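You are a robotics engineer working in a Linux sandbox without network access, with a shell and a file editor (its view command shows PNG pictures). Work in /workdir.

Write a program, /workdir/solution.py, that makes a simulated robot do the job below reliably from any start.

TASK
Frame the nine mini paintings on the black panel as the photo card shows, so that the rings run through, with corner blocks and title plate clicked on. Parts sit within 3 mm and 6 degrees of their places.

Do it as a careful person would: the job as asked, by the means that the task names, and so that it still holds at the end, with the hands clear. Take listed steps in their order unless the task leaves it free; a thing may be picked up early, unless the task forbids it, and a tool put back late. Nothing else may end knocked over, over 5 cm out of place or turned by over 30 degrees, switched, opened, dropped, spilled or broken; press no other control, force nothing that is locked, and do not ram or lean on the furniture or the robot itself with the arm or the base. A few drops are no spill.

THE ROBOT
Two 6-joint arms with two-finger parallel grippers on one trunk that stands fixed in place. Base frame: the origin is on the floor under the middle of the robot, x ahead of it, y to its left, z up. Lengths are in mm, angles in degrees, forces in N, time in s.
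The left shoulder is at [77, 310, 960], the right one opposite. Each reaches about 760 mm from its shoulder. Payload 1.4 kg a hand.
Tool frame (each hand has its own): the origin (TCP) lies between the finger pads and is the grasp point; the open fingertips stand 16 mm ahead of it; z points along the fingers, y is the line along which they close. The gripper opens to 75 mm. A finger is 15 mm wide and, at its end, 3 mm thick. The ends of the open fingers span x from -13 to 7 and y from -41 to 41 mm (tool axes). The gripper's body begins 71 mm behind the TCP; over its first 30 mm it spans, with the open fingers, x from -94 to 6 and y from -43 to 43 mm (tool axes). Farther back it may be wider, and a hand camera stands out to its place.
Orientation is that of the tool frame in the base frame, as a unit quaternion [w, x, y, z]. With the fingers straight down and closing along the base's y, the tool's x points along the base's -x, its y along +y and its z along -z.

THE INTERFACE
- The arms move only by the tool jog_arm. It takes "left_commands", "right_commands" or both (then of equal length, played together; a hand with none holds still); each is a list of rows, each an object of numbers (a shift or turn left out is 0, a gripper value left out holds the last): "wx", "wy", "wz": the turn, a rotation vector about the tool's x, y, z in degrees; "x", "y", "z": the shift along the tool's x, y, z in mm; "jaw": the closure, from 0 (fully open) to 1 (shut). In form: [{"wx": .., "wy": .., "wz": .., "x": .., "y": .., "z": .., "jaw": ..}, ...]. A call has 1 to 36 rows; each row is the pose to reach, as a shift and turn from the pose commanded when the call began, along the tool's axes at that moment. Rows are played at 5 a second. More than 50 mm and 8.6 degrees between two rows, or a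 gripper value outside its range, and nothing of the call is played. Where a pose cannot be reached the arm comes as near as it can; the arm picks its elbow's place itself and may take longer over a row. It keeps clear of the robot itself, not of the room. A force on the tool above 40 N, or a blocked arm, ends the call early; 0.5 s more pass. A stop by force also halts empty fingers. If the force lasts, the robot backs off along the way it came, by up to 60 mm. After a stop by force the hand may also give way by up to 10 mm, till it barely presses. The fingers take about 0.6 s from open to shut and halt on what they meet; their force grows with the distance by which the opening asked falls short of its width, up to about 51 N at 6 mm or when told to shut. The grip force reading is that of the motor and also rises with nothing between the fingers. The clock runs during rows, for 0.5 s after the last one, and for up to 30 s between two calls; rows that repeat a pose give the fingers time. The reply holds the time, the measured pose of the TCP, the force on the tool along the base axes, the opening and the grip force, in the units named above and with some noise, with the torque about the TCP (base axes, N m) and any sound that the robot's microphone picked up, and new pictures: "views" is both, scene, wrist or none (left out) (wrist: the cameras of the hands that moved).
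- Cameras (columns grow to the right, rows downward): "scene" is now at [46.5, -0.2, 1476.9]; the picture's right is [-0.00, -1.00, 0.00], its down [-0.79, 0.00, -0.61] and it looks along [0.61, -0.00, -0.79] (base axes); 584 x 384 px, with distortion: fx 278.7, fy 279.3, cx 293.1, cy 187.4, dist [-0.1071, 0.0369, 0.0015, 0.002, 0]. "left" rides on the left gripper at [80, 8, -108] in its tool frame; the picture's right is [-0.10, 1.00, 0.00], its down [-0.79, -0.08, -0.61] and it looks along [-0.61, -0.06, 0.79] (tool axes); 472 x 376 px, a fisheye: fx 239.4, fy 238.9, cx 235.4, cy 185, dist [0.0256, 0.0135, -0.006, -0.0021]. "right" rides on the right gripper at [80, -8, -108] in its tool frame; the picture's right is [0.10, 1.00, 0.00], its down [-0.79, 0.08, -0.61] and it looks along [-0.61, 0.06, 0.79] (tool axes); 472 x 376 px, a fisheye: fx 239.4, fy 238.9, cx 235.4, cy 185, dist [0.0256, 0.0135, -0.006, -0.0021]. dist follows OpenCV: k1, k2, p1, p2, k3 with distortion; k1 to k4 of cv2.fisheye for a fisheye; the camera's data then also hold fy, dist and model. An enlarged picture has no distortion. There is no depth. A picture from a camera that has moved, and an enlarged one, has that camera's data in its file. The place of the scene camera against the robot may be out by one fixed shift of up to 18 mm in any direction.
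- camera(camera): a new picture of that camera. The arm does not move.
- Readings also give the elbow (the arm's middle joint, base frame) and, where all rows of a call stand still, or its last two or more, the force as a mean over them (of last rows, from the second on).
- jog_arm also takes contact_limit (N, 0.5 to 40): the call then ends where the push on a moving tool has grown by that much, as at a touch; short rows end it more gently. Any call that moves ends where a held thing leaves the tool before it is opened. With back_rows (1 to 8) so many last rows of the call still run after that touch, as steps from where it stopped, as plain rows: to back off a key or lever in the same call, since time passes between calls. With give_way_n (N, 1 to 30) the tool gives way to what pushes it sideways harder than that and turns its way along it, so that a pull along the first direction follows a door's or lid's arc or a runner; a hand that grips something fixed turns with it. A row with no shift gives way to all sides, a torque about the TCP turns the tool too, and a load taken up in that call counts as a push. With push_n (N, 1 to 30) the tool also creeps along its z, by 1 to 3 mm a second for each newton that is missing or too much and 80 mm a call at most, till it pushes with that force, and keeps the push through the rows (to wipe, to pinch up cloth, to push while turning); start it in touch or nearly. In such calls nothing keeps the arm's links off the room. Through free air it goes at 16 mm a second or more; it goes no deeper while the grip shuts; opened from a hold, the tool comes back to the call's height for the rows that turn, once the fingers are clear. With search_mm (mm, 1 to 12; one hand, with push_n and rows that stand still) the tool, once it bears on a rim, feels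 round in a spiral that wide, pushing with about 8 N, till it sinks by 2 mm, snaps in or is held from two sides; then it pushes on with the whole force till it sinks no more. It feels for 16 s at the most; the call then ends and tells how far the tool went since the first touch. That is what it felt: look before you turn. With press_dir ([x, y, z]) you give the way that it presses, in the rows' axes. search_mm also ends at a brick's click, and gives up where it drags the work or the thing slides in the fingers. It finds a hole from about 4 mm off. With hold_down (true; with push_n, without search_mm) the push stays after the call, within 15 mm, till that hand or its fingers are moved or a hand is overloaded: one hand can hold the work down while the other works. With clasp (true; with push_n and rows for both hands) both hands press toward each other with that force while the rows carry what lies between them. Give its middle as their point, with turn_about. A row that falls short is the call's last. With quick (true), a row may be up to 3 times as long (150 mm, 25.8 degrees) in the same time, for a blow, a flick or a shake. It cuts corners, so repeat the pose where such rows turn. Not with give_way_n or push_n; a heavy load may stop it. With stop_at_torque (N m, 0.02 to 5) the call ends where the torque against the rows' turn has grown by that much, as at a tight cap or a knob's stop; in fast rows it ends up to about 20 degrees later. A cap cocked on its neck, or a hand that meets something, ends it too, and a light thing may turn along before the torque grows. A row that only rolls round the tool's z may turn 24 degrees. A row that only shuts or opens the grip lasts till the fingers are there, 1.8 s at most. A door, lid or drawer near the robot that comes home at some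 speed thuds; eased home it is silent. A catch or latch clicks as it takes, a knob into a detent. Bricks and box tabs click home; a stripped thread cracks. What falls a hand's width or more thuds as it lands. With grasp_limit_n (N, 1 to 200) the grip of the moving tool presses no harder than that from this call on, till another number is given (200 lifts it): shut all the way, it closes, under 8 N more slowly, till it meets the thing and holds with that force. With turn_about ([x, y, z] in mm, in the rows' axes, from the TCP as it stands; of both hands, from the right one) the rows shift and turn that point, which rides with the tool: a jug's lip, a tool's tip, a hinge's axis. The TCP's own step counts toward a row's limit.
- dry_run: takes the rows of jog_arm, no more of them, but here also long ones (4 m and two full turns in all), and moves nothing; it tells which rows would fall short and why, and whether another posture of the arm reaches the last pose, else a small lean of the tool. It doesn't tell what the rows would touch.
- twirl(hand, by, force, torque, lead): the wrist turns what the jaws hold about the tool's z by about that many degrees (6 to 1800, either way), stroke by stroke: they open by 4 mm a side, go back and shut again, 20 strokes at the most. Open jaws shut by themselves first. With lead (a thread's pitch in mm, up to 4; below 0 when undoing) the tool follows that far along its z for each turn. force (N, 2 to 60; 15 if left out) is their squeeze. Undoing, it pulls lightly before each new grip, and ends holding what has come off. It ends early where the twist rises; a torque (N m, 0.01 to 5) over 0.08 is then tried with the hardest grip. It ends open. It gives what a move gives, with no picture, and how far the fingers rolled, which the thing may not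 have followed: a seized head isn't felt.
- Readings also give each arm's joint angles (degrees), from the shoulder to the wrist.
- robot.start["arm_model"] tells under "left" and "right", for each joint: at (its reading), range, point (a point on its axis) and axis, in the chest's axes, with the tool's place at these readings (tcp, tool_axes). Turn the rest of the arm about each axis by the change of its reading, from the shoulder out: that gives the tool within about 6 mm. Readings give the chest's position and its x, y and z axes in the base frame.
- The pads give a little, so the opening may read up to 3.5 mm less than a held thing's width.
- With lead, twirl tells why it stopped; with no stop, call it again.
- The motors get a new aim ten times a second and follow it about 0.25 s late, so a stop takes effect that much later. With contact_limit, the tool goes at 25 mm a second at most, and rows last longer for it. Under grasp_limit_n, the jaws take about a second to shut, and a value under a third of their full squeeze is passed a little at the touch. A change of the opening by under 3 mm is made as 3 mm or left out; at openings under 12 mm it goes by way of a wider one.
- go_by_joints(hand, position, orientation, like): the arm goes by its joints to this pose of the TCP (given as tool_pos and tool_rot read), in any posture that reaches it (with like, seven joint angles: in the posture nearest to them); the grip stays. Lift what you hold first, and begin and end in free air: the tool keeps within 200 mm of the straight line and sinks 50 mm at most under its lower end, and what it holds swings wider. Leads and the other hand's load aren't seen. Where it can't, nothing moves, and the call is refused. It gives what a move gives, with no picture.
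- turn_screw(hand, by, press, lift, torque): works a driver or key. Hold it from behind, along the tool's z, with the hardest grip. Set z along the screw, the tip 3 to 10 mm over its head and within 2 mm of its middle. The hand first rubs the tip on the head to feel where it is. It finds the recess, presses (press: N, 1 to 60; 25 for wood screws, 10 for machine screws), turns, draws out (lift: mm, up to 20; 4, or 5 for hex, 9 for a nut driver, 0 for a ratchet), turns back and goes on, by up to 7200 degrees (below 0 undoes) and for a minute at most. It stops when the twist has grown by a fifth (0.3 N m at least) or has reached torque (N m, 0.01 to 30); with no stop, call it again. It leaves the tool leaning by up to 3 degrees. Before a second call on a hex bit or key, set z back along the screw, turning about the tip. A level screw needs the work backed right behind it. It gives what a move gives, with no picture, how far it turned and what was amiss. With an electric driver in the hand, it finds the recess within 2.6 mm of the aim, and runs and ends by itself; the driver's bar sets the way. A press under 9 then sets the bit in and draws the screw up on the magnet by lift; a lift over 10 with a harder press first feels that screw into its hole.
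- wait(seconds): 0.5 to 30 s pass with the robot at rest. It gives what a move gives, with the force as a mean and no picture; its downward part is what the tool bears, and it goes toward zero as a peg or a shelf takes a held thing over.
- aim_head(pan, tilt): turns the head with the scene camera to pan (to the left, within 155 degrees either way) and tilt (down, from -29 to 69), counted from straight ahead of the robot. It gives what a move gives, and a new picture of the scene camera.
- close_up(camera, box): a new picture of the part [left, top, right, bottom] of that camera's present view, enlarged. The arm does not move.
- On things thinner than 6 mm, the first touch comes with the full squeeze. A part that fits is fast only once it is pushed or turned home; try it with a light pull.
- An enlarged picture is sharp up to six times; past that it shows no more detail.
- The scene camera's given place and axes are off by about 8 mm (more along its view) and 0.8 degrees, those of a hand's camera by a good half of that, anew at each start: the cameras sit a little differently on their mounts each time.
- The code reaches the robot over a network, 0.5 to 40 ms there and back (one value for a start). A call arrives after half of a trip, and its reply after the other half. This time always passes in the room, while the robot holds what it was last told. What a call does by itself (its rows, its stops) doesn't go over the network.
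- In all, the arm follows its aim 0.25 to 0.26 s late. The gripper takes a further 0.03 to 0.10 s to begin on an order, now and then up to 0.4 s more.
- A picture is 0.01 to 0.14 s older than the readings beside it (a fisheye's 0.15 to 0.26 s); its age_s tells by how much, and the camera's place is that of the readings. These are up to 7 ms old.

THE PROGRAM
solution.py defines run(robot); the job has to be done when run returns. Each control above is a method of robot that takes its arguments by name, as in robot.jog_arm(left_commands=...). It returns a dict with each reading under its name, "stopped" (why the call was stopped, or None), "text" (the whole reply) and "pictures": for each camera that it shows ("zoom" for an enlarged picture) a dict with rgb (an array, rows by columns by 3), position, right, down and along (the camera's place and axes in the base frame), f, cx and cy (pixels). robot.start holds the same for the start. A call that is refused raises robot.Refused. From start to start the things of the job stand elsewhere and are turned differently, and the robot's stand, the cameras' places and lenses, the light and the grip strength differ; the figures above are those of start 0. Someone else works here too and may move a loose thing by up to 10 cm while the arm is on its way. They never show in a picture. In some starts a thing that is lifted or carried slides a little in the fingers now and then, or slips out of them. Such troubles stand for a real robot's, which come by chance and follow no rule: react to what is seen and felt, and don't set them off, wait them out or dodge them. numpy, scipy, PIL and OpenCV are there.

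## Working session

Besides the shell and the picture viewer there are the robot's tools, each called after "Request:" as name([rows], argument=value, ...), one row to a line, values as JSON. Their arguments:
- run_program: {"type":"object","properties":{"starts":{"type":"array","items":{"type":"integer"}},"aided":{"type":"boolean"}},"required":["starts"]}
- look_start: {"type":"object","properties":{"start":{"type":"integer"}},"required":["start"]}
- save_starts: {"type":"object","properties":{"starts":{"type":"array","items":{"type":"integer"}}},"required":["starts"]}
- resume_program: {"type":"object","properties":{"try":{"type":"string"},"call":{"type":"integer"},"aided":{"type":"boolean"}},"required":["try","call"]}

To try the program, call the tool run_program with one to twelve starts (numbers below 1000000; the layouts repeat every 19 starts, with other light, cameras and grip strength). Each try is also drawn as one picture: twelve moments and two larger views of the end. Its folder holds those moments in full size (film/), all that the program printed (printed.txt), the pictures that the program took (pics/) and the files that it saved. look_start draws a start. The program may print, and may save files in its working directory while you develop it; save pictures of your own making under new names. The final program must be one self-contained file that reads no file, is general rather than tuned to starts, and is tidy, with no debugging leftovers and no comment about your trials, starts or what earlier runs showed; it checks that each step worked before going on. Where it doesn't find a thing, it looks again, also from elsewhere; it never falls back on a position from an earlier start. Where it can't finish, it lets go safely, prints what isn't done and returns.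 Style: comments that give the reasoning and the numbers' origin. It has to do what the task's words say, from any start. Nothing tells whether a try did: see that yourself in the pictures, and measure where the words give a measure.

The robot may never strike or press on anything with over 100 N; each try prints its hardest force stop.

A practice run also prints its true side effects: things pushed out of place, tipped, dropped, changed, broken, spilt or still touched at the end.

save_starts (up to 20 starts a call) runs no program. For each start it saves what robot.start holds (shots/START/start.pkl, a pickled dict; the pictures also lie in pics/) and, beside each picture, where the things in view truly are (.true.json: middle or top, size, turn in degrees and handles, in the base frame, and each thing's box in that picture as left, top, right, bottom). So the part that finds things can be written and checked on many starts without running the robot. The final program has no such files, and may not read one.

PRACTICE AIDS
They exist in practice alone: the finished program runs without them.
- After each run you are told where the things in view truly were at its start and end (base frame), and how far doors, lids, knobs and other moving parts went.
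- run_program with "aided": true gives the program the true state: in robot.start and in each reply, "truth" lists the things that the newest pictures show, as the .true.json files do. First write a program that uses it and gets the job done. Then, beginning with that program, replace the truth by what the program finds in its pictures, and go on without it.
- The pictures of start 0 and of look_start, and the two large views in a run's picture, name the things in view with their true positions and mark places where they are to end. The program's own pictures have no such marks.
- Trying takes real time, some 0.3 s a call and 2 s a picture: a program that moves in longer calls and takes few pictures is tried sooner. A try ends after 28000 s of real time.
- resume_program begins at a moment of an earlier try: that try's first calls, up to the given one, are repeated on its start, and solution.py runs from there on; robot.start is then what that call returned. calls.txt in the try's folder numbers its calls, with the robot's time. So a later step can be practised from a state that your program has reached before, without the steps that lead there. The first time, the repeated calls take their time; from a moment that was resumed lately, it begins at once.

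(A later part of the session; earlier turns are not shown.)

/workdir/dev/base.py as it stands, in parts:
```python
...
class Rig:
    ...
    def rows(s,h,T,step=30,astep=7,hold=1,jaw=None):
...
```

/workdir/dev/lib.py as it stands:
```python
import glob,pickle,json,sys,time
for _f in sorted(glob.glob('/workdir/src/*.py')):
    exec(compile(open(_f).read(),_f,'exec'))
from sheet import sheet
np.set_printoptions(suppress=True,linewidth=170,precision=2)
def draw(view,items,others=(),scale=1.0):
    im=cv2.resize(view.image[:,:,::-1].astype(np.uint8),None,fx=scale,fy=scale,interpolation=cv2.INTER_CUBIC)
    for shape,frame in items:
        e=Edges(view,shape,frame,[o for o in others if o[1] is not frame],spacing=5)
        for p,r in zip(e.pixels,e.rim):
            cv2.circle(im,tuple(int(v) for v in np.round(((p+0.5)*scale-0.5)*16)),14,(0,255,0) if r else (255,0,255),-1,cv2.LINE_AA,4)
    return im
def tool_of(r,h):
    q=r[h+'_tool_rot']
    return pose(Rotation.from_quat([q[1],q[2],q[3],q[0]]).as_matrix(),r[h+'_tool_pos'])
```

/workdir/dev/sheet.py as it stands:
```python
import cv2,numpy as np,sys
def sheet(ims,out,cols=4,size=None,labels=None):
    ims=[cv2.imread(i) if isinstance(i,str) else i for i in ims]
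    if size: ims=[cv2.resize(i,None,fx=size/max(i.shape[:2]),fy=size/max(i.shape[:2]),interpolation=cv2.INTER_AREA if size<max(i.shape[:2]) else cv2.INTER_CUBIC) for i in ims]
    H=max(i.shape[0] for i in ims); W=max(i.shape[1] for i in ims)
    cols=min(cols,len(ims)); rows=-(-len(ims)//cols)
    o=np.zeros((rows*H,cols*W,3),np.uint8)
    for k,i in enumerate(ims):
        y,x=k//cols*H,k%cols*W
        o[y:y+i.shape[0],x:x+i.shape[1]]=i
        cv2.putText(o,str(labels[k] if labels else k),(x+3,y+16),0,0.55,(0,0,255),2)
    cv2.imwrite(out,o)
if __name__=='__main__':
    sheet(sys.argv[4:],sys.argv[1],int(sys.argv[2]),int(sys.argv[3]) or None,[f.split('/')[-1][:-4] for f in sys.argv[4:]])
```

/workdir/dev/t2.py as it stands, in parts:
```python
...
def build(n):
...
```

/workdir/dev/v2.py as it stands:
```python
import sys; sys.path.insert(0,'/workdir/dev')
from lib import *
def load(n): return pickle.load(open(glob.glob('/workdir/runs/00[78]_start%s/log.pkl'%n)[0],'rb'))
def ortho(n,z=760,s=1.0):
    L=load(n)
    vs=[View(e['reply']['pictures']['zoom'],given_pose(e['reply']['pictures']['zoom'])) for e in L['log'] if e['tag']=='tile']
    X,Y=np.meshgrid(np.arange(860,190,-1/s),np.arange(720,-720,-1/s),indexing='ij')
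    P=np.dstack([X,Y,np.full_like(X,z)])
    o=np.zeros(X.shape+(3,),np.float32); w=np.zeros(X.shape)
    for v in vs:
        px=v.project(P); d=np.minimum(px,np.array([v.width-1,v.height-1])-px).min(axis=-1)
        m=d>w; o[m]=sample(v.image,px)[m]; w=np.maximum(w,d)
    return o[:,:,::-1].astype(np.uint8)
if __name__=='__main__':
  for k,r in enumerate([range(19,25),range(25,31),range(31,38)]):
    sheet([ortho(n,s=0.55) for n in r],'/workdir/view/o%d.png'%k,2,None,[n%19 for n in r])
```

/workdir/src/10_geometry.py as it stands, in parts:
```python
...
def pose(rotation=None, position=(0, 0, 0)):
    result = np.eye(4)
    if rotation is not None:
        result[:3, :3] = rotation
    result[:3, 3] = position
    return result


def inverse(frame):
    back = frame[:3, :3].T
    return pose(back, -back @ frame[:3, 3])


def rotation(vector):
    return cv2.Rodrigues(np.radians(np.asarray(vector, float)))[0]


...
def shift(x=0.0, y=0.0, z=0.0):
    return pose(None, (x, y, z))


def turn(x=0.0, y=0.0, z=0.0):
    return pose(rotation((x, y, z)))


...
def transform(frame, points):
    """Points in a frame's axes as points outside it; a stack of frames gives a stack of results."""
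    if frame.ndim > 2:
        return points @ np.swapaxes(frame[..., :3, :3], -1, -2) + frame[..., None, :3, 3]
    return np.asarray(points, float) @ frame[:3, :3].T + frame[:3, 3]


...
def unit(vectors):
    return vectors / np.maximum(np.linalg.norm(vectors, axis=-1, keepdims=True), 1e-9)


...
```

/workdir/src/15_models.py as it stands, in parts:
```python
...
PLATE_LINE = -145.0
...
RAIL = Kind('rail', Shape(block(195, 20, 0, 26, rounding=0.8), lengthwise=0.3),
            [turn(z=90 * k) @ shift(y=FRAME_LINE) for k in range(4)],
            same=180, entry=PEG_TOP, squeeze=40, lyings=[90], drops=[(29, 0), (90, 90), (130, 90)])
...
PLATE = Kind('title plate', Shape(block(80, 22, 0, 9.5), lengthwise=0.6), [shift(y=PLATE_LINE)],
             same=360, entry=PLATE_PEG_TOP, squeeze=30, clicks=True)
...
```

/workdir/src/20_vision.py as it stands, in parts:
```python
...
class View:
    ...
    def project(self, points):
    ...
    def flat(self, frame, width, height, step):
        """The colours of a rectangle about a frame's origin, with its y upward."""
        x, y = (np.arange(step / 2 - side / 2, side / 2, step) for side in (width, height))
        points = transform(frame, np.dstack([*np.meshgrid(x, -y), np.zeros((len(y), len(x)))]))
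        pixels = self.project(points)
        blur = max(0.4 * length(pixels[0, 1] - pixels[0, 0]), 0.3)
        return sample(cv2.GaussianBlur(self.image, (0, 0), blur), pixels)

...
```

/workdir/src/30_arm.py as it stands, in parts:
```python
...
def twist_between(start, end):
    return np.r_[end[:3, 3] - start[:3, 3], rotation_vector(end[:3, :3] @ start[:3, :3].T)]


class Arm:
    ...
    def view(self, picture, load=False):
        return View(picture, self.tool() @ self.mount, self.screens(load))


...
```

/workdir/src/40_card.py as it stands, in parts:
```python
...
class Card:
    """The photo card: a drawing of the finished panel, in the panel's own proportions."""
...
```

```bash
cd /workdir; cat dev/dbg.py dev/x1.py dev/a1.py
```

```text
"""debug wrapper: traces and overlays; solution.py = exec of src + this"""
import os,traceback
np.set_printoptions(suppress=True,linewidth=250,precision=1)
_LOG=[]; _OUT=open('trace.txt','w'); _N=[0]; _T0=time.time()
STD=('clock','left_','right_','left j','right j','chest','head pan')
def _say(*a): print('%4d %5.0f'%(len(_LOG),_CLK[0]),*a,file=_OUT,flush=True)
_CLK=[0]
def _draw(view,items,others=()):
    im=np.ascontiguousarray(view.image[:,:,::-1].astype(np.uint8))
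    for shape,frame in items:
        e=Edges(view,shape,frame,[o for o in others if o[1] is not frame],spacing=7)
        for p,r in zip(e.pixels,e.rim):
            cv2.circle(im,tuple(int(v) for v in np.round(p*16)),14,(0,255,0) if r else (255,0,255),-1,cv2.LINE_AA,4)
    return im
class Rec:
    def __init__(s,robot): s._r=robot; s.start=robot.start; s.Refused=robot.Refused
    def __getattr__(s,n):
        def f(**k):
            r=getattr(s._r,n)(**k); _CLK[0]=r.get('clock',_CLK[0])
            _LOG.append(dict(name=n,args=k,reply={a:b for a,b in r.items() if a!='pictures'}))
            for p in r.get('pictures',{}).values(): p['call']=len(_LOG)
            if n=='jog_arm':
                ex=[l[:150] for l in r['text'].split('\n') if l and not l.startswith(STD)]
                if ex: _say('   !',ex)
            return r
        return f
_FITS=[]; _refine=refine
def refine(shape,frame,views,spread,others=(),*a,**k):
    f=_refine(shape,frame,views,spread,others,*a,**k); _FITS.append((f,shape,views[0],others)); return f
_vinit=View.__init__
def _vi(s,picture,*a,**k): _vinit(s,picture,*a,**k); s.picture=picture
View.__init__=_vi
_CASES=[]
def _wrap(cls,name,before=None,after=None):
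    old=getattr(cls,name)
    def f(s,*a,**k):
        c=before(s,*a,**k) if before else None
        r=None
        try: r=old(s,*a,**k); return r
        finally:
            if after: after(s,c,r,*a,**k)
    setattr(cls,name,f)
def _best(tag,near=None):
    if not _FITS: return ''
    f,shape,view,others=max(_FITS,key=lambda x:x[0].support) if near is None else min(_FITS,key=lambda x:sum(apart(x[0].pose,near)))
    os.makedirs('ov',exist_ok=True)
    cv2.imwrite('ov/%04d_%s.jpg'%(view.picture.get('call',0),tag),_draw(view,[(shape,f.pose)],others))
    _CASES.append(dict(tag=tag,call=view.picture.get('call',0),pic={k:(cv2.imencode('.png',v)[1] if k=='rgb' else v) for k,v in view.picture.items()},camera=view.camera,pose=f.pose,support=f.support,screens=view.screens if False else None,opening=_LOG and {h:[e for e in _LOG if 'left_grip_width' in e['reply']][-1]['reply'][h+'_grip_width'] for h in('left','right')}))
    return 's%.2f n%d/%d'%(f.support,f.count,len(_FITS))
def _clr(*a,**k): _FITS.clear()
def _tag(shape): return next((k.name[:4] for k in KINDS if k.shape is shape),'panel')
def _b_loc(s,view,shape,frames,*a): _FITS.clear(); return inverse(frames[0])@s.arm.tool(),s.arm.tool(),frames[0]
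_SEEN=[]
def _a_loc(s,c,r,view,shape,frames,*a):
    if r is not None: _SEEN.append(dict(call=len(_LOG),arm=s.arm.name,tag=_tag(shape),reading=s.arm.reading,tool=s.arm.tool(),before=c[1],thing=r,mount=s.arm.mount,load=bool(s.arm.load)))
    _say('  loc',_tag(shape),_best(_tag(shape)),'NONE' if r is None else 'arm %s thing %s'%(twist_between(c[1],s.arm.tool()),twist_between(c[2],r)))
_wrap(Hand,'locate',_b_loc,_a_loc)
def _b_ld(s,p): _FITS.clear(); return s.arm.hold
_wrap(Hand,'find_load',_b_ld,lambda s,c,r,p:_say('  load',_best('hold'+_tag(s.arm.load.shape),s.arm.hold),twist_between(c,s.arm.hold),'w',s.arm.opening))
_wrap(Hand,'look_at_seat',None,lambda s,c,r,g:r is not None and _say('   seat',twist_between(np.eye(4),r),'F',s.arm.force))
_wrap(Hand,'inspect',None,lambda s,c,r,p,g:(_FITS.__setitem__(slice(None),[f for f in _FITS if f[1] is p.shape]),_say('  INSPECT',p,_best('insp'+_tag(p.shape)),r)))
_wrap(Hand,'lower',None,lambda s,c,r,*a,**k:_say('  lower short',r if r is None else round(r,1),'F',s.arm.force))
_wrap(Hand,'shut',None,lambda s,c,r,w,q:_say('  shut',w,s.arm.opening))
_wrap(Arm,'find_fingers',_clr,lambda s,c,r:_say('mount',s.name,_best('mount'),twist_between(s.mount,inverse(r.pose)@s.mount)))
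def _b_step(s,st): _say('STEP',st.part,st.part.pose[:3,3],st.arm.name,'cost %.1f lean %d seat'%(st.cost,st.grasp.lean),st.seat,st.goal[:3,3],'real %.0f'%(time.time()-_T0))
_wrap(Job,'carry_out',_b_step)
def _a_sv(s,c,r,survey):
    os.makedirs('ov',exist_ok=True); th=s.things(); cv2.imwrite('ov/%04d_survey.jpg'%len(_LOG),_draw(survey.view,th,th)[0:600,60:1620])
    _say('survey',len(s.parts),'panel',s.panel[:3,3],round(heading(s.panel[:3,0]),1),'edge',s.edge[:3,3])
_wrap(Bench,'find_parts',None,_a_sv)
_run=run
def run(robot):
    try: _run(Rec(robot))
    except Exception: _say(traceback.format_exc()); raise
    finally:
        pickle.dump(dict(log=_LOG,cases=_CASES,seen=_SEEN),open('log.pkl','wb')); _say('END real %.0f'%(time.time()-_T0))
def _run(robot):
    rng=np.random.default_rng(0); out=[]
    for name,side in (('right',-1),('left',1)):
        a=Arm(robot,name)
        for P in (upright((400,side*100,880),0),upright((540,side*80,880),side*70)@turn(y=-15)):
            a.jog(a.route(P,a.points(),0)); C=a.command.copy()
            def rec(tag): out.append((name,tag,a.command.copy(),a.reading.copy()))
            for mode in ('one','slow','above','dither','down'):
                a.jog(a.line(a.command,C,10)); rec('start')
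                for k in range(8):
                    T=nudged(C,np.r_[rng.normal(0,1.2,3),rng.normal(0,.3,3)]); S=a.command
                    if mode=='one': rows=[T]*2
                    elif mode=='slow': rows=[blend(S,T,(i+1)/6) for i in range(6)]
                    elif mode=='above': rows=[shift(z=h)@T for h in (4,8,8,6,4,2,1,0)]
                    elif mode=='down': rows=[shift(z=h)@T for h in (6,12,12,8,4,0)]
                    else: rows=[nudged(T,np.array([1,1,1,.25,.25,.25])*h) for h in (3,3,-2.2,-2.2,1.5,1.5,-.8,-.8,0)]
                    a.jog(rows); rec(mode)
        a.jog(a.route(upright((200,side*500,950),side*40),a.points(),0))
    pickle.dump(out,open('x1.pkl','wb'))
from lib import *
L=pickle.load(open(sys.argv[1]+'/log.pkl','rb')); lo,hi=int(sys.argv[2]),int(sys.argv[3])
np.set_printoptions(precision=1)
last=None
for i,e in enumerate(L['log']):
    r=e['reply']
    if 'left_tool_pos' not in r: continue
    if lo<=i+1<=hi:
        if e['name']=='jog_arm':
            h='left' if 'left_commands' in e['args'] else 'right'; rows=e['args'][h+'_commands']; w=rows[-1]; T0=tool_of(last,h)
            D=T0@pose(rotation([w['wx'],w['wy'],w['wz']]),[w['x'],w['y'],w['z']])
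            print(i+1,'jog',len(rows),{k:v for k,v in e['args'].items() if 'commands' not in k and k!='press_dir'},'asked',twist_between(T0,D),'got',twist_between(T0,tool_of(r,h)),'F',r[h+'_wrist_force'],r[h+'_grip_width'],'STOP' if r['stopped'] else '')
        elif e['name']=='wait': print(i+1,'   wait',twist_between(tool_of(last,h),tool_of(r,h))[:3],tool_of(r,h)[:3,3],'F',r[h+'_wrist_force'])
    elif e['name']=='jog_arm': h='left' if 'left_commands' in e['args'] else 'right'
    last=r
```

```bash
cd /workdir; cat dev/lib.py; cat > dev/a2.py <<'E'
from lib import *
L=pickle.load(open('../runs/011_start41/log.pkl','rb'))['log']
np.set_printoptions(precision=2,suppress=True,linewidth=200)
print(len(L)); print(L[5]['reply']['text'])
st=None
cmd={}
res={}
prev={}
for i,e in enumerate(L):
    h='left' if 'left_commands' in e['args'] else 'right'; rows=e['args'][h+'_commands']; w=rows[-1]
    D=pose(rotation([w['wx'],w['wy'],w['wz']]),[w['x'],w['y'],w['z']])
    R=tool_of(e['reply'],h)
    if h not in cmd: cmd[h]=R.copy(); prev[h]=R; print('first',h,len(rows)); continue
    cmd[h]=cmd[h]@D
    print(i,h,len(rows),'asked',twist_between(cmd[h]@inverse(D),cmd[h])[:3],'got',twist_between(prev[h],R)[:3],'err',twist_between(cmd[h],R)) if i<48 else None
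    res.setdefault((h,(i-(0 if h=='right' else 93))//46,len(rows)),[]).append(twist_between(cmd[h],R))
    prev[h]=R
for k,v in res.items():
    if len(v)>=6: print(k,len(v),'mean',np.mean(v,0),'sd',np.std(v,0))
E
cd dev; python3 a2.py
```

```text
import glob,pickle,json,sys,time
for _f in sorted(glob.glob('/workdir/src/*.py')):
    exec(compile(open(_f).read(),_f,'exec'))
from sheet import sheet
np.set_printoptions(suppress=True,linewidth=170,precision=2)
def draw(view,items,others=(),scale=1.0):
    im=cv2.resize(view.image[:,:,::-1].astype(np.uint8),None,fx=scale,fy=scale,interpolation=cv2.INTER_CUBIC)
    for shape,frame in items:
        e=Edges(view,shape,frame,[o for o in others if o[1] is not frame],spacing=5)
        for p,r in zip(e.pixels,e.rim):
            cv2.circle(im,tuple(int(v) for v in np.round(((p+0.5)*scale-0.5)*16)),14,(0,255,0) if r else (255,0,255),-1,cv2.LINE_AA,4)
    return im
def tool_of(r,h):
    q=r[h+'_tool_rot']
    return pose(Rotation.from_quat([q[1],q[2],q[3],q[0]]).as_matrix(),r[h+'_tool_pos'])
181
clock: 6.6
left_tool_pos: [293.8, 413.2, 959.6]
left_tool_rot: [-0.003, -0.001, 1.0, 0.004]
left_wrist_force: [0.4, -0.3, 1.0]
left_moment: [0.01, 0.0, -0.02]
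left_grip_width: 75.0
left_gripper_force: 0.1
left_joint angles: [-21.9, 6.4, 0.0, 102.5, 71.3, 90.5, -21.8]
left_elbow: [105.8, 318.0, 1222.1]
right_tool_pos: [401.5, -99.1, 879.7]
right_tool_rot: [0.003, -0.001, 1.0, -0.002]
right_wrist_force: [-0.6, -0.6, -0.2]
right_moment: [0.0, -0.02, -0.01]
right_grip_width: 75.0
right_gripper_force: 0.0
right_joint angles: [27.7, 39.0, 0.0, 75.1, 65.9, 90.4, 27.6]
right_elbow: [225.0, -212.9, 1165.0]
right joints allow a turn about the tool's z of: [90.0, -150.0]
chest position: [-0.1, 0.0, 960.0]
chest axes: [[1.0, 0.0, 0.0], [0.0, 1.0, 0.0], [0.0, 0.0, 1.0]]
head pan, tilt: [-6.1, 56.4]
first right 7
1 right 2 asked [ 0.15 -0.16  0.77] got [1.7 0.5 0.5] err [ 1.55  0.66 -0.27  0.08  0.16 -0.11]
2 right 2 asked [ 1.41  1.3  -1.61] got [ 2.4  1.  -0.3] err [2.54 0.36 1.04 0.15 0.19 0.1 ]
3 right 2 asked [-4.35 -1.4  -0.65] got [-5.  -1.5 -2.6] err [ 1.89  0.26 -0.9  -0.24  0.51  0.21]
4 right 2 asked [3.28 1.51 1.34] got [3.5 1.7 2. ] err [ 2.11  0.45 -0.25 -0.41 -0.14  0.01]
5 right 2 asked [ 0.59 -1.14 -0.74] got [ 1.2 -1.3  0. ] err [ 2.72  0.29  0.49  0.05 -0.21  0.05]
6 right 2 asked [-2.3  -0.36  0.7 ] got [-3.1 -1.  -1. ] err [ 1.91 -0.35 -1.21 -0.16  0.05 -0.11]
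7 right 2 asked [0.43 0.1  1.13] got [0.9 0.5 1.5] err [ 2.38  0.06 -0.84 -0.1   0.03  0.  ]
8 right 2 asked [ 2.4   1.09 -0.62] got [ 3.1  1.8 -0.9] err [ 3.08  0.76 -1.12  0.09  0.02 -0.13]
9 right 1 asked [-1.62 -0.94 -0.32] got [-2.1 -1.2 -0.6] err [ 2.6   0.5  -1.4  -0.11  0.46  0.11]
10 right 6 asked [2.16 1.58 0.43] got [2.8 1.5 2. ] err [ 3.24  0.42  0.17  0.36 -0.11 -0.08]
11 right 6 asked [-3.71 -1.1   0.09] got [-4.5 -1.8 -0.3] err [ 2.45 -0.27 -0.22 -0.09  0.13 -0.03]
12 right 6 asked [ 1.02 -1.88  1.57] got [ 0.9 -2.1  1. ] err [ 2.32 -0.5  -0.79 -0.08  0.13 -0.27]
13 right 6 asked [ 2.42  2.99 -1.33] got [2.3 3.5 0. ] err [ 2.2   0.02  0.54  0.2   0.1  -0.09]
14 right 6 asked [-0.7  -2.33  1.43] got [-0.9 -2.9  0. ] err [ 2.   -0.56 -0.89 -0.06  0.2  -0.17]
15 right 6 asked [-1.15  3.14 -1.96] got [-1.2  3.3 -0.2] err [ 1.94 -0.4   0.87 -0.38 -0.    0.1 ]
16 right 6 asked [-1.59 -1.65  0.47] got [-0.9 -1.3 -1.1] err [ 2.63 -0.06 -0.7  -0.39  0.34 -0.39]
17 right 6 asked [ 1.19  1.13 -1.22] got [0.1 0.7 0.3] err [ 1.54 -0.49  0.82  0.22  0.04 -0.08]
18 right 1 asked [ 0.34 -1.89  0.52] got [ 1.4 -1.7  0.3] err [ 2.6 -0.3  0.6 -0.   0.  -0. ]
19 right 8 asked [ 0.19 -0.7  -1.61] got [-1.4 -0.3 -1.4] err [ 1.01  0.1   0.81 -0.04 -0.04 -0.18]
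20 right 8 asked [-0.39 -0.59  2.66] got [ 1.1 -0.6  2.1] err [ 2.5   0.09  0.25 -0.07  0.33 -0.19]
21 right 8 asked [-2.5   1.75 -1.75] got [-2.8  0.3 -1.9] err [ 2.2  -1.36  0.1  -0.03  0.02 -0.06]
22 right 8 asked [ 3.53 -1.37  2.4 ] got [ 2.8 -0.5  3.2] err [ 1.47 -0.49  0.89 -0.22 -0.14 -0.35]
23 right 8 asked [ 0.11  1.92 -1.61] got [ 0.9  2.  -1.5] err [ 2.25 -0.41  1.01 -0.03  0.27 -0.23]
24 right 8 asked [-2.65 -0.7  -0.77] got [-1.8 -0.4 -0.1] err [ 3.11 -0.11  1.68 -0.03 -0.03 -0.2 ]
25 right 8 asked [2.14 1.28 0.67] got [1.8 0.1 0.1] err [ 2.77 -1.29  1.12 -0.31  0.04 -0.  ]
26 right 8 asked [-3.27 -0.11  0.42] got [-3.2  0.5  0.4] err [ 2.84 -0.67  1.09 -0.13  0.   -0.34]
27 right 1 asked [ 2.84 -1.47 -0.41] got [ 2.8 -1.1 -1.2] err [ 2.8  -0.3   0.3  -0.    0.   -0.34]
28 right 9 asked [ 0.38 -0.43 -2.28] got [-0.2 -1.2 -3.1] err [ 2.22 -1.07 -0.52 -0.08 -0.1   0.02]
29 right 9 asked [-0.73  0.53  1.26] got [0.3 0.8 2.2] err [ 3.25 -0.8   0.42  0.04  0.   -0.24]
30 right 9 asked [ 0.71 -0.23 -0.4 ] got [-0.5  0.  -0.8] err [ 2.04 -0.57  0.02 -0.08 -0.04 -0.14]
31 right 9 asked [-1.   -0.16  3.6 ] got [-0.2  1.4  3.4] err [ 2.84  0.98 -0.18 -0.1   0.2  -0.13]
32 right 9 asked [ 2.61  1.38 -0.9 ] got [ 2.6 -0.3 -1.2] err [ 2.82 -0.7  -0.48 -0.01  0.07 -0.23]
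33 right 9 asked [-1.24 -1.28 -3.05] got [-1.2 -1.4 -2.8] err [ 2.86 -0.82 -0.23 -0.08 -0.11 -0.27]
34 right 9 asked [-0.98 -1.07  2.5 ] got [-1.5 -0.6  2.2] err [ 2.35 -0.35 -0.54 -0.28  0.25 -0.39]
35 right 9 asked [-0.33  2.92 -0.31] got [-1.4  2.9 -2.3] err [ 1.27 -0.37 -2.52 -0.09  0.01 -0.3 ]
36 right 1 asked [ 0.57 -1.67 -0.42] got [ 1.6 -1.   1.4] err [ 2.3   0.3  -0.7  -0.23 -0.34 -0.34]
37 right 6 asked [ 1.3  -0.06 -0.34] got [ 0.8 -1.8  0.5] err [ 1.8  -1.44  0.14 -0.26 -0.07 -0.28]
38 right 6 asked [-1.87  0.76 -0.46] got [-0.1  2.1 -0.6] err [ 3.57 -0.1  -0.   -0.04  0.02 -0.22]
39 right 6 asked [ 1.53 -1.28  0.99] got [ 2.1 -2.3  1.8] err [ 4.13 -1.13  0.8   0.16  0.03 -0.07]
40 right 6 asked [-0.8   3.34 -1.14] got [-1.8  2.4 -2. ] err [ 3.14 -2.07 -0.06 -0.06  0.06 -0.17]
41 right 6 asked [-0.17 -3.45 -0.1 ] got [-0.2 -2.9 -0.3] err [ 3.11 -1.53 -0.26 -0.35 -0.2  -0.2 ]
42 right 6 asked [-0.77  1.49  0.44] got [-2.2  2.3  1.8] err [ 1.68 -0.71  1.1   0.05 -0.07 -0.18]
43 right 6 asked [ 0.21 -2.02 -0.24] got [-1.  -1.9  0.4] err [ 0.47 -0.59  1.74 -0.13  0.1  -0.13]
44 right 6 asked [-0.94 -0.21 -1.28] got [ 0.9  0.6 -2.1] err [2.31 0.22 0.92 0.17 0.13 0.  ]
45 right 13 asked [141.51  21.42   2.12] got [119.2   9.7   0.3] err [-20.   -11.5   -0.9    0.11  -0.25  -0.17]
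46 right 2 asked [ 1.56 -0.41  1.03] got [-0.7 -1.5 -0.7] err [-22.26 -12.59  -2.63   0.22  -0.6   -0.09]
47 right 2 asked [-2.01  3.48 -1.41] got [-0.6  2.9  1.8] err [-20.84 -13.16   0.59   0.5   -0.45   0.03]
first left 10
('right', 0, 2) 8 mean [ 2.27  0.31 -0.38 -0.07  0.08  0.  ] sd [0.47 0.33 0.75 0.18 0.21 0.11]
('right', 0, 6) 16 mean [ 2.41 -0.58  0.26 -0.04  0.05 -0.14] sd [0.86 0.65 0.73 0.22 0.13 0.12]
('right', 0, 8) 8 mean [ 2.27 -0.52  0.87 -0.11  0.06 -0.19] sd [0.67 0.53 0.47 0.1  0.15 0.11]
('right', 0, 9) 8 mean [ 2.46 -0.46 -0.5  -0.09  0.04 -0.21] sd [0.58 0.59 0.82 0.09 0.12 0.12]
('right', 1, 2) 8 mean [-21.14 -12.26  -0.56   0.18  -0.26  -0.02] sd [0.64 0.56 1.08 0.2  0.28 0.06]
('right', 1, 6) 16 mean [-21.37 -11.72   1.1    0.62  -0.35   0.37] sd [0.78 0.5  1.75 0.66 0.24 0.45]
('right', 1, 8) 8 mean [-22.2  -12.44   2.71   0.35  -0.55  -0.02] sd [0.82 0.55 0.91 0.11 0.15 0.1 ]
('right', 1, 9) 8 mean [-21.96 -12.22   3.12   0.54  -0.55   0.1 ] sd [0.93 0.89 0.65 0.44 0.12 0.26]
('left', 0, 2) 9 mean [-4.82  3.24 -2.05  0.04 -0.48  0.25] sd [5.08 3.17 1.55 0.73 1.42 0.15]
('left', 0, 6) 16 mean [-3.49  2.47 -1.18  0.2   0.21  0.2 ] sd [0.69 0.35 0.81 0.16 0.16 0.14]
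('left', 0, 8) 8 mean [-3.94  2.56 -0.63  0.33  0.25  0.09] sd [0.5  0.65 0.33 0.13 0.14 0.14]
('left', 0, 9) 8 mean [-3.49  2.77 -1.9   0.21  0.17  0.15] sd [0.54 0.4  1.19 0.11 0.15 0.1 ]
('left', 1, 2) 6 mean [-18.81  10.2   -3.42  -0.69  -1.96   0.16] sd [4.53 2.27 0.93 0.46 1.13 0.13]
('left', 1, 6) 16 mean [-24.41  12.85  -0.9   -0.43  -1.13   0.07] sd [5.19 2.59 4.2  0.51 1.15 0.23]
('left', 1, 8) 8 mean [-21.35  11.19  -2.72  -0.64  -1.57   0.1 ] sd [5.63 2.72 1.49 0.59 1.38 0.17]
('left', 1, 9) 8 mean [-27.63  14.31  -0.9   -0.26  -0.72   0.03] sd [0.74 0.54 0.81 0.11 0.3  0.06]
```

```bash
cd /workdir; ls runs/010_start41 | head -20; ls runs/010_start41/ov | grep -i titl; python3 - <<'E'
import pickle
L=pickle.load(open('runs/010_start41/log.pkl','rb'))['log']
for i,e in enumerate(L):
    if 'heard' in e['reply'].get('text',''):
        print(i+1,e['name'],{k:v for k,v in e['args'].items() if 'commands' not in k},{k:v for k,v in e['reply'].items() if not k.startswith(('left','right','chest','text'))})
E
cat dev/p1.py; cat dev/sv.py; cat dev/dims.py
```

```text
calls.txt
film
film.png
log.pkl
ov
pics
printed.txt
solution.py
trace.txt
0132_titl.jpg
0135_titl.jpg
0138_titl.jpg
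276 jog_arm {'push_n': 26, 'press_dir': [0.035272045301342106, -0.009406003041075387, 0.9993334828409639]} {'stopped': None, 'clock': 299.0, 'head pan, tilt': [0.1, 54.0], 'heard': 'snap'}
358 jog_arm {'push_n': 26, 'press_dir': [-0.10942751220995682, -0.02084467283487836, 0.993776191698084]} {'stopped': None, 'clock': 378.4, 'head pan, tilt': [0.1, 54.0], 'heard': 'snap'}
from lib import *
BN=pickle.load(open('/workdir/dev/benches.pkl','rb')); K={k.name:k for k in KINDS}
class A:
    def __init__(s,n,y): s.name=n; s.base=np.array([60,y,960.]); s.errors=np.zeros(19)
arms=[A('L',300),A('R',-300)]
def bench(n):
    W,panel,edge,boards,stand,level,parts=BN[n]; B=Bench.__new__(Bench)
    B.panel=W@panel; B.edge=W@edge; B.boards=[W@b for b in boards]; B.stand=(Shape(block(312,312,-40,4,(0,152))),W@stand); B.level=740.
    B.parts=[Part(K[k],W@F,c) for k,F,c in parts]
    ys=np.r_[np.vstack([transform(f,s.corners) for s,f in B.fixtures()])[:,1],[p.pose[1,3] for p in B.parts]]; B.span=[ys.min(),ys.max()]
    return B
def do(B,s):
    p=s.part; o='%s%s %s%.0f%s'%(p.kind.name[:2],'' if p.cell is None else p.cell,s.arm.name,s.cost,'' if s.seat is not None else '>(%.0f,%.0f,t%.0f)'%(*s.goal[:2,3],angle_between(s.goal[:3,2],Z_AXIS)))
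    if s.seat is None: p.pose=s.rest
    else: p.pose=B.panel@s.goal; p.seat=s.seat
    return o
if __name__=='__main__':
  for n in map(int,sys.argv[1:] or range(19)):
    B=bench(n); o=[]; t0=time.time(); st,sw=B.station()
    while st is not None:
        bl=[p for p in B.loose() if not B.on_panel(p) and sw.distance(transform(p.pose,p.kind.skin)).min()<2]
        if not bl: o.append('PULL%s'%(st[:2,3].round(),)); B.move_panel(st); break
        s=Planner(B,arms,[(sw,np.eye(4))]).next_step(bl,True)
        if s is None: o.append('BLOCKED %s'%[str(p) for p in bl]); break
        o.append(do(B,s))
    while B.loose() and len(o)<45:
        s=Planner(B,arms).next_step([p for p in B.loose() if B.open_seats(p)])
        if s is None: o.append('STUCK %s'%[(str(p),p.pose[:2,3].round().tolist()) for p in B.loose() if B.open_seats(p)]); break
        o.append(do(B,s))
    print(n,'%.0fs'%(time.time()-t0),len(o),' '.join(o),flush=True)
from lib import *
from v2 import load
def stitched(tiles):
    f=790.0; lo,hi=np.array([-1.04,-0.33]),np.array([1.04,0.55])
    size=np.round((hi-lo)*f).astype(int); c=-lo*f
    image=np.zeros((size[1],size[0],3),np.float32); depth=np.zeros(size[::-1],np.float32)
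    u,v=np.meshgrid(np.arange(size[0]),np.arange(size[1]))
    flat=(np.dstack([u,v])-c)/f
    for t in tiles:
        px=(flat*t['f']+(t['cx'],t['cy'])).astype(np.float32)
        inner=np.minimum(px,np.array(t['rgb'].shape[1::-1])-1-px).min(axis=-1)
        m=inner>depth
        image[m]=cv2.remap(t['rgb'],px,None,cv2.INTER_CUBIC,borderMode=cv2.BORDER_REPLICATE)[m]; depth=np.maximum(depth,inner)
    return dict(tiles[0],rgb=image,f=f,fy=f,cx=c[0],cy=c[1])
def scene(n):
    L=load(n); t=[e['reply']['pictures']['zoom'] for e in L['log'] if e['tag']=='tile']
    p=stitched(t); return View(p,given_pose(p))
def truth(n):
    return json.load(open('/workdir/shots/%d/pics/000_scene.true.json'%(n%19)))
from lib import *
def fit_dims(make,P,keys,cases,iters=5,reach=(6,4,3,3,3),prior=(20,20,20,10,10,10)):
    """cases: dict(view,pose,others,[spread]) ; Gauss-Newton on shape parameters and poses"""
    for c in cases: c['p0']=c['pose'].copy()
    for it in range(iters):
        sh=make(P); N=len(keys)+6*len(cases); H=np.zeros((N,N)); g=np.zeros(N); rs=[]
        alt=[make({**P,k:P[k]+.02}) for k in keys]
        for i,c in enumerate(cases):
            v=c['view']; F=c['pose']; e=Edges(v,sh,F,c.get('others',()),spacing=3)
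            if len(e.points)<5: continue
            R=reach[min(it,len(reach)-1)]
            off,cl=e.steps(R); b=(cl*np.exp(-.5*(off/R*1.5)**2)).argmax(1); r=np.arange(len(b)); w=cl[r,b]*e.weights; o=off[r,b]
            loc=transform(inverse(F),e.points); A,B=sh.ends[:,0],sh.ends[:,1]; d=B-A
            t=np.clip(((loc[:,None]-A)*d).sum(-1)/(d*d).sum(-1),0,1); D=np.abs(np.linalg.norm(A+t[...,None]*d-loc[:,None],axis=-1)-sh.style[:,0]); k=D.argmin(1); t=t[r,k]
            base=A[k]+t[:,None]*d[k]; rad=unit(loc-base); J=[]
            for a in alt:
                X=a.ends[k,0]+t[:,None]*(a.ends[k,1]-a.ends[k,0])+rad*a.style[k,:1]
                X0=base+rad*sh.style[k,:1]
                J.append(((v.project(transform(F,X))-v.project(transform(F,X0)))*e.normals).sum(1)/.02)
            J=np.hstack([np.array(J).T,e.jacobian(F[:3,3])]); W=w/(1+(o/(R/3))**2)/4; idx=np.r_[np.arange(len(keys)),len(keys)+6*i+np.arange(6)]
            H[np.ix_(idx,idx)]+=J.T@(J*W[:,None]); g[idx]+=J.T@(W*o); rs.append(o[w>.3])
            pr=1/np.array(c.get('spread',prior),float)**2; H[idx[-6:],idx[-6:]]+=pr; g[idx[-6:]]-=pr*twist_between(c['p0'],F)
        C=np.linalg.inv(H+1e-2*np.eye(N)); d=C@g
        for k,x in zip(keys,d): P[k]+=x
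        for i,c in enumerate(cases): c['pose']=nudged(c['pose'],d[len(keys)+6*i:][:6])
    print(round(np.median(abs(np.concatenate(rs))),2),{k:(round(float(P[k]),2),round(float(np.sqrt(C[i,i])),2)) for i,k in enumerate(keys)})
    return P
```

```bash
cd /workdir; cat > dev/v3.py <<'E'
from lib import *
L=pickle.load(open('../runs/010_start41/log.pkl','rb'))
ims=[]
for c in L['cases']:
    if c['tag']=='titl':
        ims.append(cv2.imdecode(c['pic']['rgb'],1)[:,:,::-1].copy())
        cv2.imwrite('/tmp/p%d.png'%len(ims),ims[-1])
E
cd dev; python3 v3.py; python3 sheet.py /tmp/s.png 3 472 /tmp/p1.png /tmp/p2.png /tmp/p3.png ../runs/010_start41/ov/013?_titl.jpg; ls ../runs; ls ../runs/010_start41/pics | head -20
```

```text
002_start1
003_start0
004_start0
005_start0
006_start0
007_start19
007_start20
007_start21
007_start22
007_start23
007_start24
007_start25
007_start26
007_start27
007_start28
008_start29
008_start30
008_start31
008_start32
008_start33
008_start34
008_start35
008_start36
008_start37
009_start41
010_start41
011_start41
000_left.json
000_left.png
000_right.json
000_right.png
000_scene.json
000_scene.png
004_scene.json
004_scene.png
005_zoom.json
005_zoom.png
006_zoom.json
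006_zoom.png
007_zoom.json
007_zoom.png
008_zoom.json
008_zoom.png
009_zoom.json
009_zoom.png
010_zoom.json
010_zoom.png
```

View /tmp/s.png

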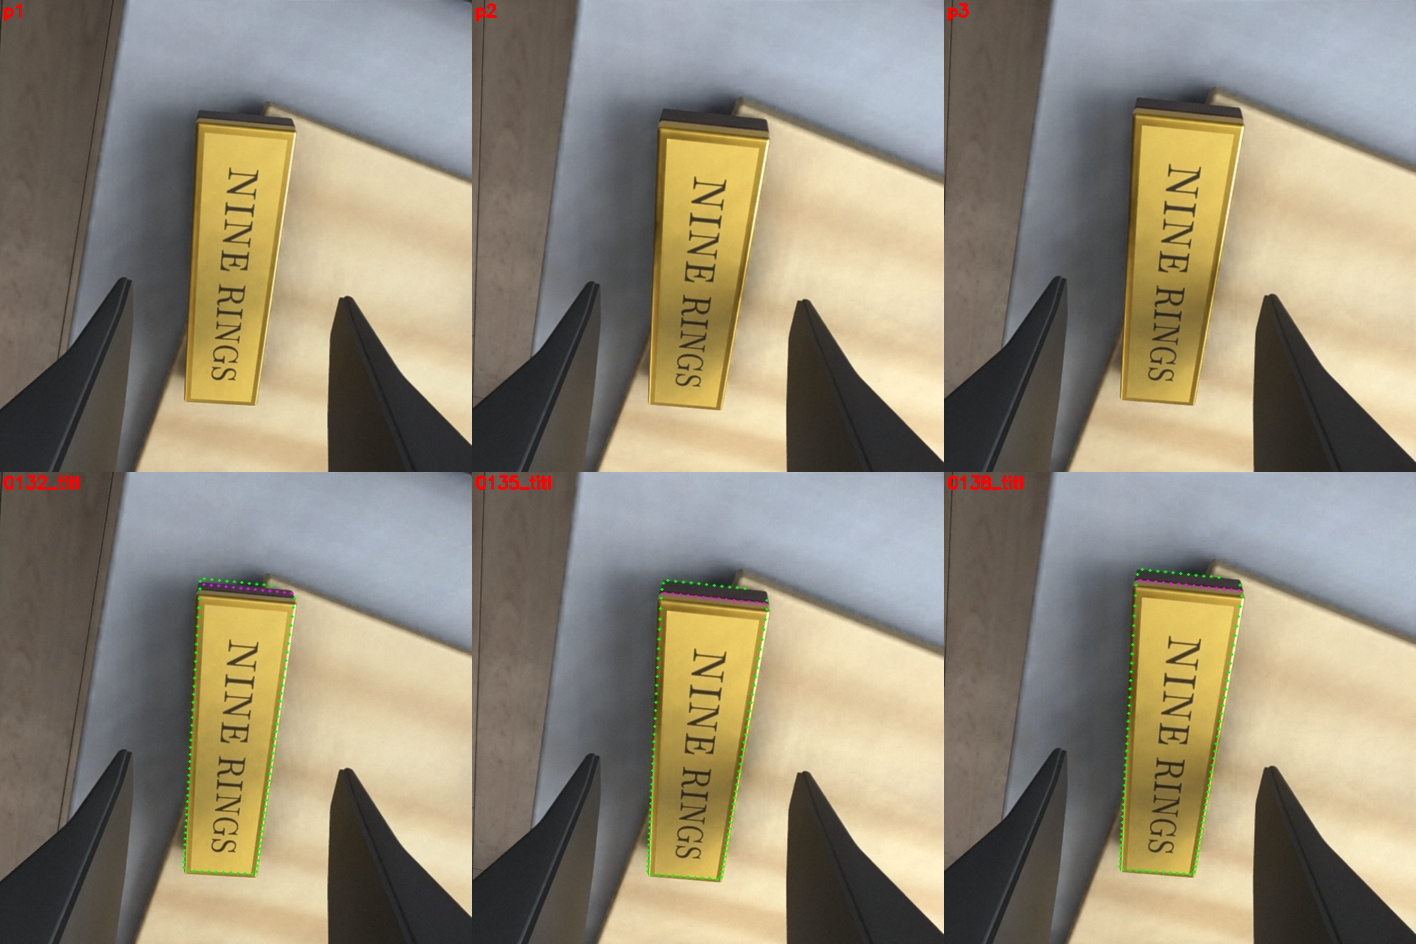

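```bash
cd /workdir; ls runs/010_start41/pics | sed -n 21,30p; python3 - <<'E'
import cv2,numpy as np,json
a=cv2.imread('runs/010_start41/pics/012_zoom.png'); print(a.shape, json.load(open('runs/010_start41/pics/012_zoom.json')))
b=cv2.imread('runs/010_start41/pics/008_zoom.png'); print(b.shape)
a=cv2.resize(a,None,fx=700/a.shape[0],fy=700/a.shape[0],interpolation=cv2.INTER_CUBIC)
cv2.imwrite('/tmp/s.png',a)
E
```

```text
011_scene.json
011_scene.png
012_zoom.json
012_zoom.png
016_zoom.json
016_zoom.png
019_zoom.json
019_zoom.png
023_zoom.json
023_zoom.png
(385, 584, 3) {'position': [43.9, 0.2, 1473.9], 'right': [0.0016, -1.0, 0.0], 'down': [-0.8091, -0.0013, -0.5877], 'along': [0.5877, 0.0009, -0.8091], 'f': 949.6, 'cx': 231.7, 'cy': 471.6, 'age_s': 0.026}
(385, 584, 3)
```

View /tmp/s.png

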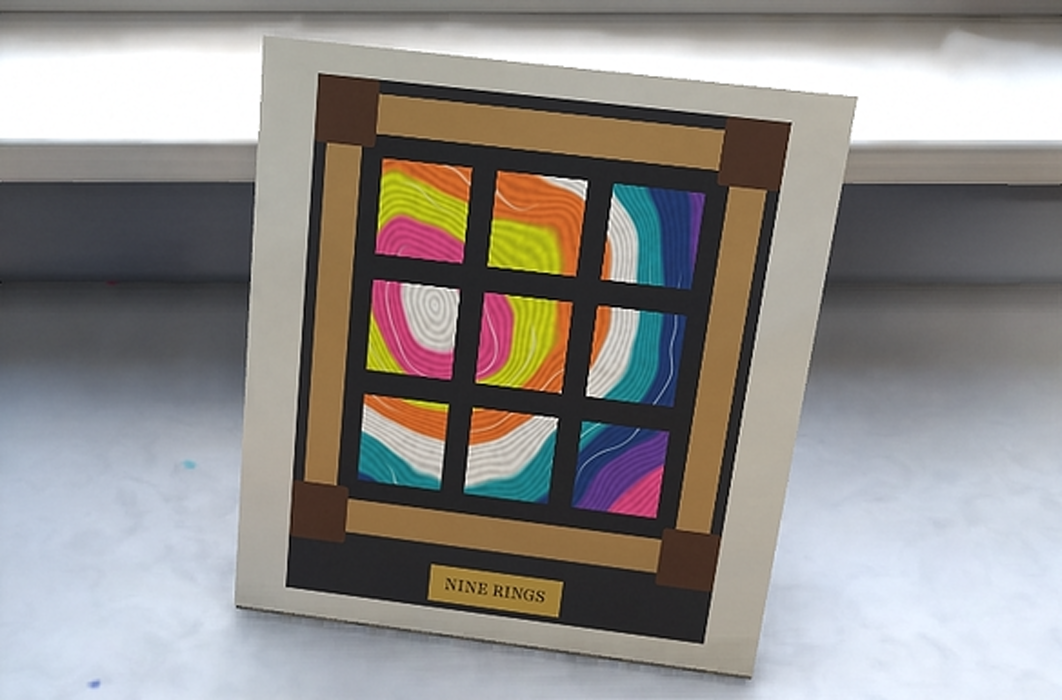

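```bash
cd /workdir/dev; cat t2.py v2.py | head -80; ls -la *.pkl; ls ../runs/007_start19
```

```text
from sv import *
import lib
def build(n):
    v=scene(n); S=Survey(v,750)
    f=find_panel(S,PANEL,750,45)
    fix=turn_about(turn_onto(f.pose[:3,2],Z_AXIS),v.camera[:3,3]); v.camera=fix@v.camera; P=fix@f.pose
    L=load(n); p=[e['reply']['pictures']['zoom'] for e in L['log'] if e['tag']=='card'][0]
    c=Card.find(View(p,fix@given_pose(p)))
    if c is None:
        p=[e['reply']['pictures']['scene'] for e in L['log'] if e['tag']=='head'][0]
        p=dict(p,rgb=cv2.undistort(p['rgb'],np.array([[p['f'],0,p['cx']],[0,p['f'],p['cy']],[0,0,1]]),np.array(p['dist'])),model=None); c=Card.find(View(p,fix@given_pose(p)))
    B=Bench(S,P,c); B.find_parts(S); return S,B,f
if __name__=='__main__':
  ims=[];out={}
  for n in [int(a)+19 for a in sys.argv[1:]] or range(19,38):
    t0=time.time(); S,B,f=build(n); T=truth(n)['things']
    G=shift(*T[0]['centre'][:2],751.6)@turn(z=T[0]['yaw'])@shift(0,16,0); W=G@inverse(B.panel)
    err={}
    for t in T[1:]:
        k={'mini painting':PAINTING,'frame rail':RAIL,'corner block':CORNER}[t['name']]
        ps=[p for p in B.parts if p.kind is k]; d=[transform(W,p.middle())-t['centre'] for p in ps]; i=int(np.argmin([length(x) for x in d])); p=ps[i]
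        tilt=angle_between(p.pose[:3,2],Z_AXIS); dy=(heading((W@p.pose)[:3,0])-t['yaw']+180)%360-180
        err.setdefault(k.name[:4],[]).append((length(d[i]),abs(tilt-t['tilt']),dy,p.cell))
    print(n%19,'%.2f'%f.support,'edge %.0f'%transform(W,B.edge[:3,3])[0],len(B.boards),len(B.parts),' '.join('%s d%.0f t%.0f'%(k,max(e[0] for e in v),max(e[1] for e in v)) for k,v in err.items()),''.join(str(e[3]) for e in err['pain']),'yaw %.0f'%max(abs(e[2]) for e in err['pain']),
      ' '.join('%.2f/%.2f'%tuple(sorted([s for s,_ in B.found[k]]+[0,0],reverse=True)[len(k.seats)-1:][:2]) for k in KINDS),'lk %.2f %.2f'%(np.sort(B.lk.reshape(len(B.lk),-1),1)[:,-1].min(),np.diff(np.sort(B.lk.reshape(len(B.lk),-1),1)[:,-2:]).min()),'%.0fs'%(time.time()-t0),flush=True)
    th=B.things(); ims.append(draw(S.view,th+[(Shape(block(1,1200,0,1)),B.edge)],th)[60:560,60:1620])
    out[n%19]=(W,B.panel,B.edge,B.boards,B.stand[1],B.level,[(p.kind.name,p.pose,p.cell) for p in B.parts])
    cv2.imwrite('/workdir/view/sv%d.png'%(n%19),ims[-1])
  if len(out)==19: pickle.dump(out,open('benches.pkl','wb'))
import sys; sys.path.insert(0,'/workdir/dev')
from lib import *
def load(n): return pickle.load(open(glob.glob('/workdir/runs/00[78]_start%s/log.pkl'%n)[0],'rb'))
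def ortho(n,z=760,s=1.0):
    L=load(n)
    vs=[View(e['reply']['pictures']['zoom'],given_pose(e['reply']['pictures']['zoom'])) for e in L['log'] if e['tag']=='tile']
    X,Y=np.meshgrid(np.arange(860,190,-1/s),np.arange(720,-720,-1/s),indexing='ij')
    P=np.dstack([X,Y,np.full_like(X,z)])
    o=np.zeros(X.shape+(3,),np.float32); w=np.zeros(X.shape)
    for v in vs:
        px=v.project(P); d=np.minimum(px,np.array([v.width-1,v.height-1])-px).min(axis=-1)
        m=d>w; o[m]=sample(v.image,px)[m]; w=np.maximum(w,d)
    return o[:,:,::-1].astype(np.uint8)
if __name__=='__main__':
  for k,r in enumerate([range(19,25),range(25,31),range(31,38)]):
    sheet([ortho(n,s=0.55) for n in r],'/workdir/view/o%d.png'%k,2,None,[n%19 for n in r])
-rw-r--r-- 1 agent agent    75630 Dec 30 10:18 benches.pkl
-rw-r--r-- 1 agent agent 34793733 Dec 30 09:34 m2.pkl
calls.txt
film
film.png
log.pkl
pics
printed.txt
solution.py
```

```bash
cd /workdir/dev; cat > t3.py <<'E'
from t2 import *
def script(view,frame,w,h):
    g=np.log(view.flat(frame,w,h,0.5).mean(axis=2)+10)
    return np.float32(cv2.GaussianBlur(g,(0,0),6)-cv2.GaussianBlur(g,(0,0),1.0))
_ci=Card.__init__
def ci(s,view,frame):
    _ci(s,view,frame); s.title=script(view,frame@shift(y=PLATE_LINE),66,12); s.raw=view.flat(frame@shift(y=PLATE_LINE),90,30,.5)
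Card.__init__=ci
rows=[];cache={}
for n in range(19,38):
    S,B,f=build(n); p=[p for p in B.parts if p.kind is PLATE][0]
    t=script(S.view,p.pose@shift(z=10.5),76,18)
    m=[[cv2.matchTemplate(np.ascontiguousarray(face),cv2.resize(B.card.title,None,fx=s,fy=s),cv2.TM_CCOEFF_NORMED).max() for s in (.9,.94,.97,1,1.03,1.06,1.1)] for face in (t,t[::-1,::-1])]
    k=int(np.argmax(np.max(m,1)))
    lk=np.sort(B.lk.reshape(9,-1),1)
    print(n%19,np.max(m,1),np.argmax(m[k]),'paint %.2f %.3f'%(lk[:,-1].min(),np.diff(lk[:,-2:]).min()),flush=True)
    r=[B.card.raw,S.view.flat(p.pose@turn(z=180*k)@shift(z=10.5),90,30,.5)]
    rows.append(np.hstack(r)[:,:,::-1].astype(np.uint8))
    for q in B.parts:
        if q.kind is RAIL and q.pose[2,2]<.7:
            px=S.view.project(transform(q.pose,q.shape.corners)); a,b=(px.min(0)-15).astype(int),(px.max(0)+15).astype(int)
            cv2.imwrite('/tmp/rail%d.png'%(n%19),cv2.resize(S.view.image[a[1]:b[1],a[0]:b[0],::-1],None,fx=3,fy=3,interpolation=cv2.INTER_CUBIC))
            print('  rail',q.pose[:3,3],'face cos',-q.pose[:3,2]@unit(S.view.camera[:3,3]-q.pose[:3,3]))
rows.append(rows[0]*0)
cv2.imwrite('/tmp/s.png',np.vstack([np.hstack(rows[i:i+4]) for i in range(0,20,4)]))
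E
python3 t3.py; python3 sheet.py /tmp/r.png 2 500 /tmp/rail*.png
```

```text
0 [0.83 0.39] 3 paint 0.96 0.032
1 [0.82 0.36] 4 paint 0.98 0.028
  rail [551.36 -31.99 743.92] face cos 0.07131976432039126
2 [0.34 0.86] 4 paint 0.90 0.023
3 [0.43 0.51] 4 paint 0.95 0.009
4 [0.8  0.46] 3 paint 0.95 0.026
  rail [ 426.15 -190.39  758.26] face cos 0.22835131054047073
5 [0.37 0.78] 3 paint 0.98 0.036
6 [0.41 0.84] 4 paint 0.94 0.020
7 [0.84 0.5 ] 4 paint 0.97 0.022
8 [0.39 0.82] 4 paint 0.97 0.041
9 [0.82 0.41] 3 paint 0.97 0.027
10 [0.79 0.4 ] 3 paint 0.90 0.029
11 [0.37 0.8 ] 3 paint 0.96 0.022
12 [0.4  0.84] 4 paint 0.97 0.019
13 [0.37 0.86] 3 paint 0.96 0.029
14 [0.85 0.42] 4 paint 0.92 0.016
15 [0.42 0.78] 4 paint 0.97 0.026
16 [0.83 0.47] 4 paint 0.94 0.022
17 [0.4  0.83] 4 paint 0.95 0.025
18 [0.41 0.82] 4 paint 0.94 0.028[ WARN:0@7.988] global loadsave.cpp:1063 imwrite_ Unsupported depth image for selected encoder is fallbacked to CV_8U.
```

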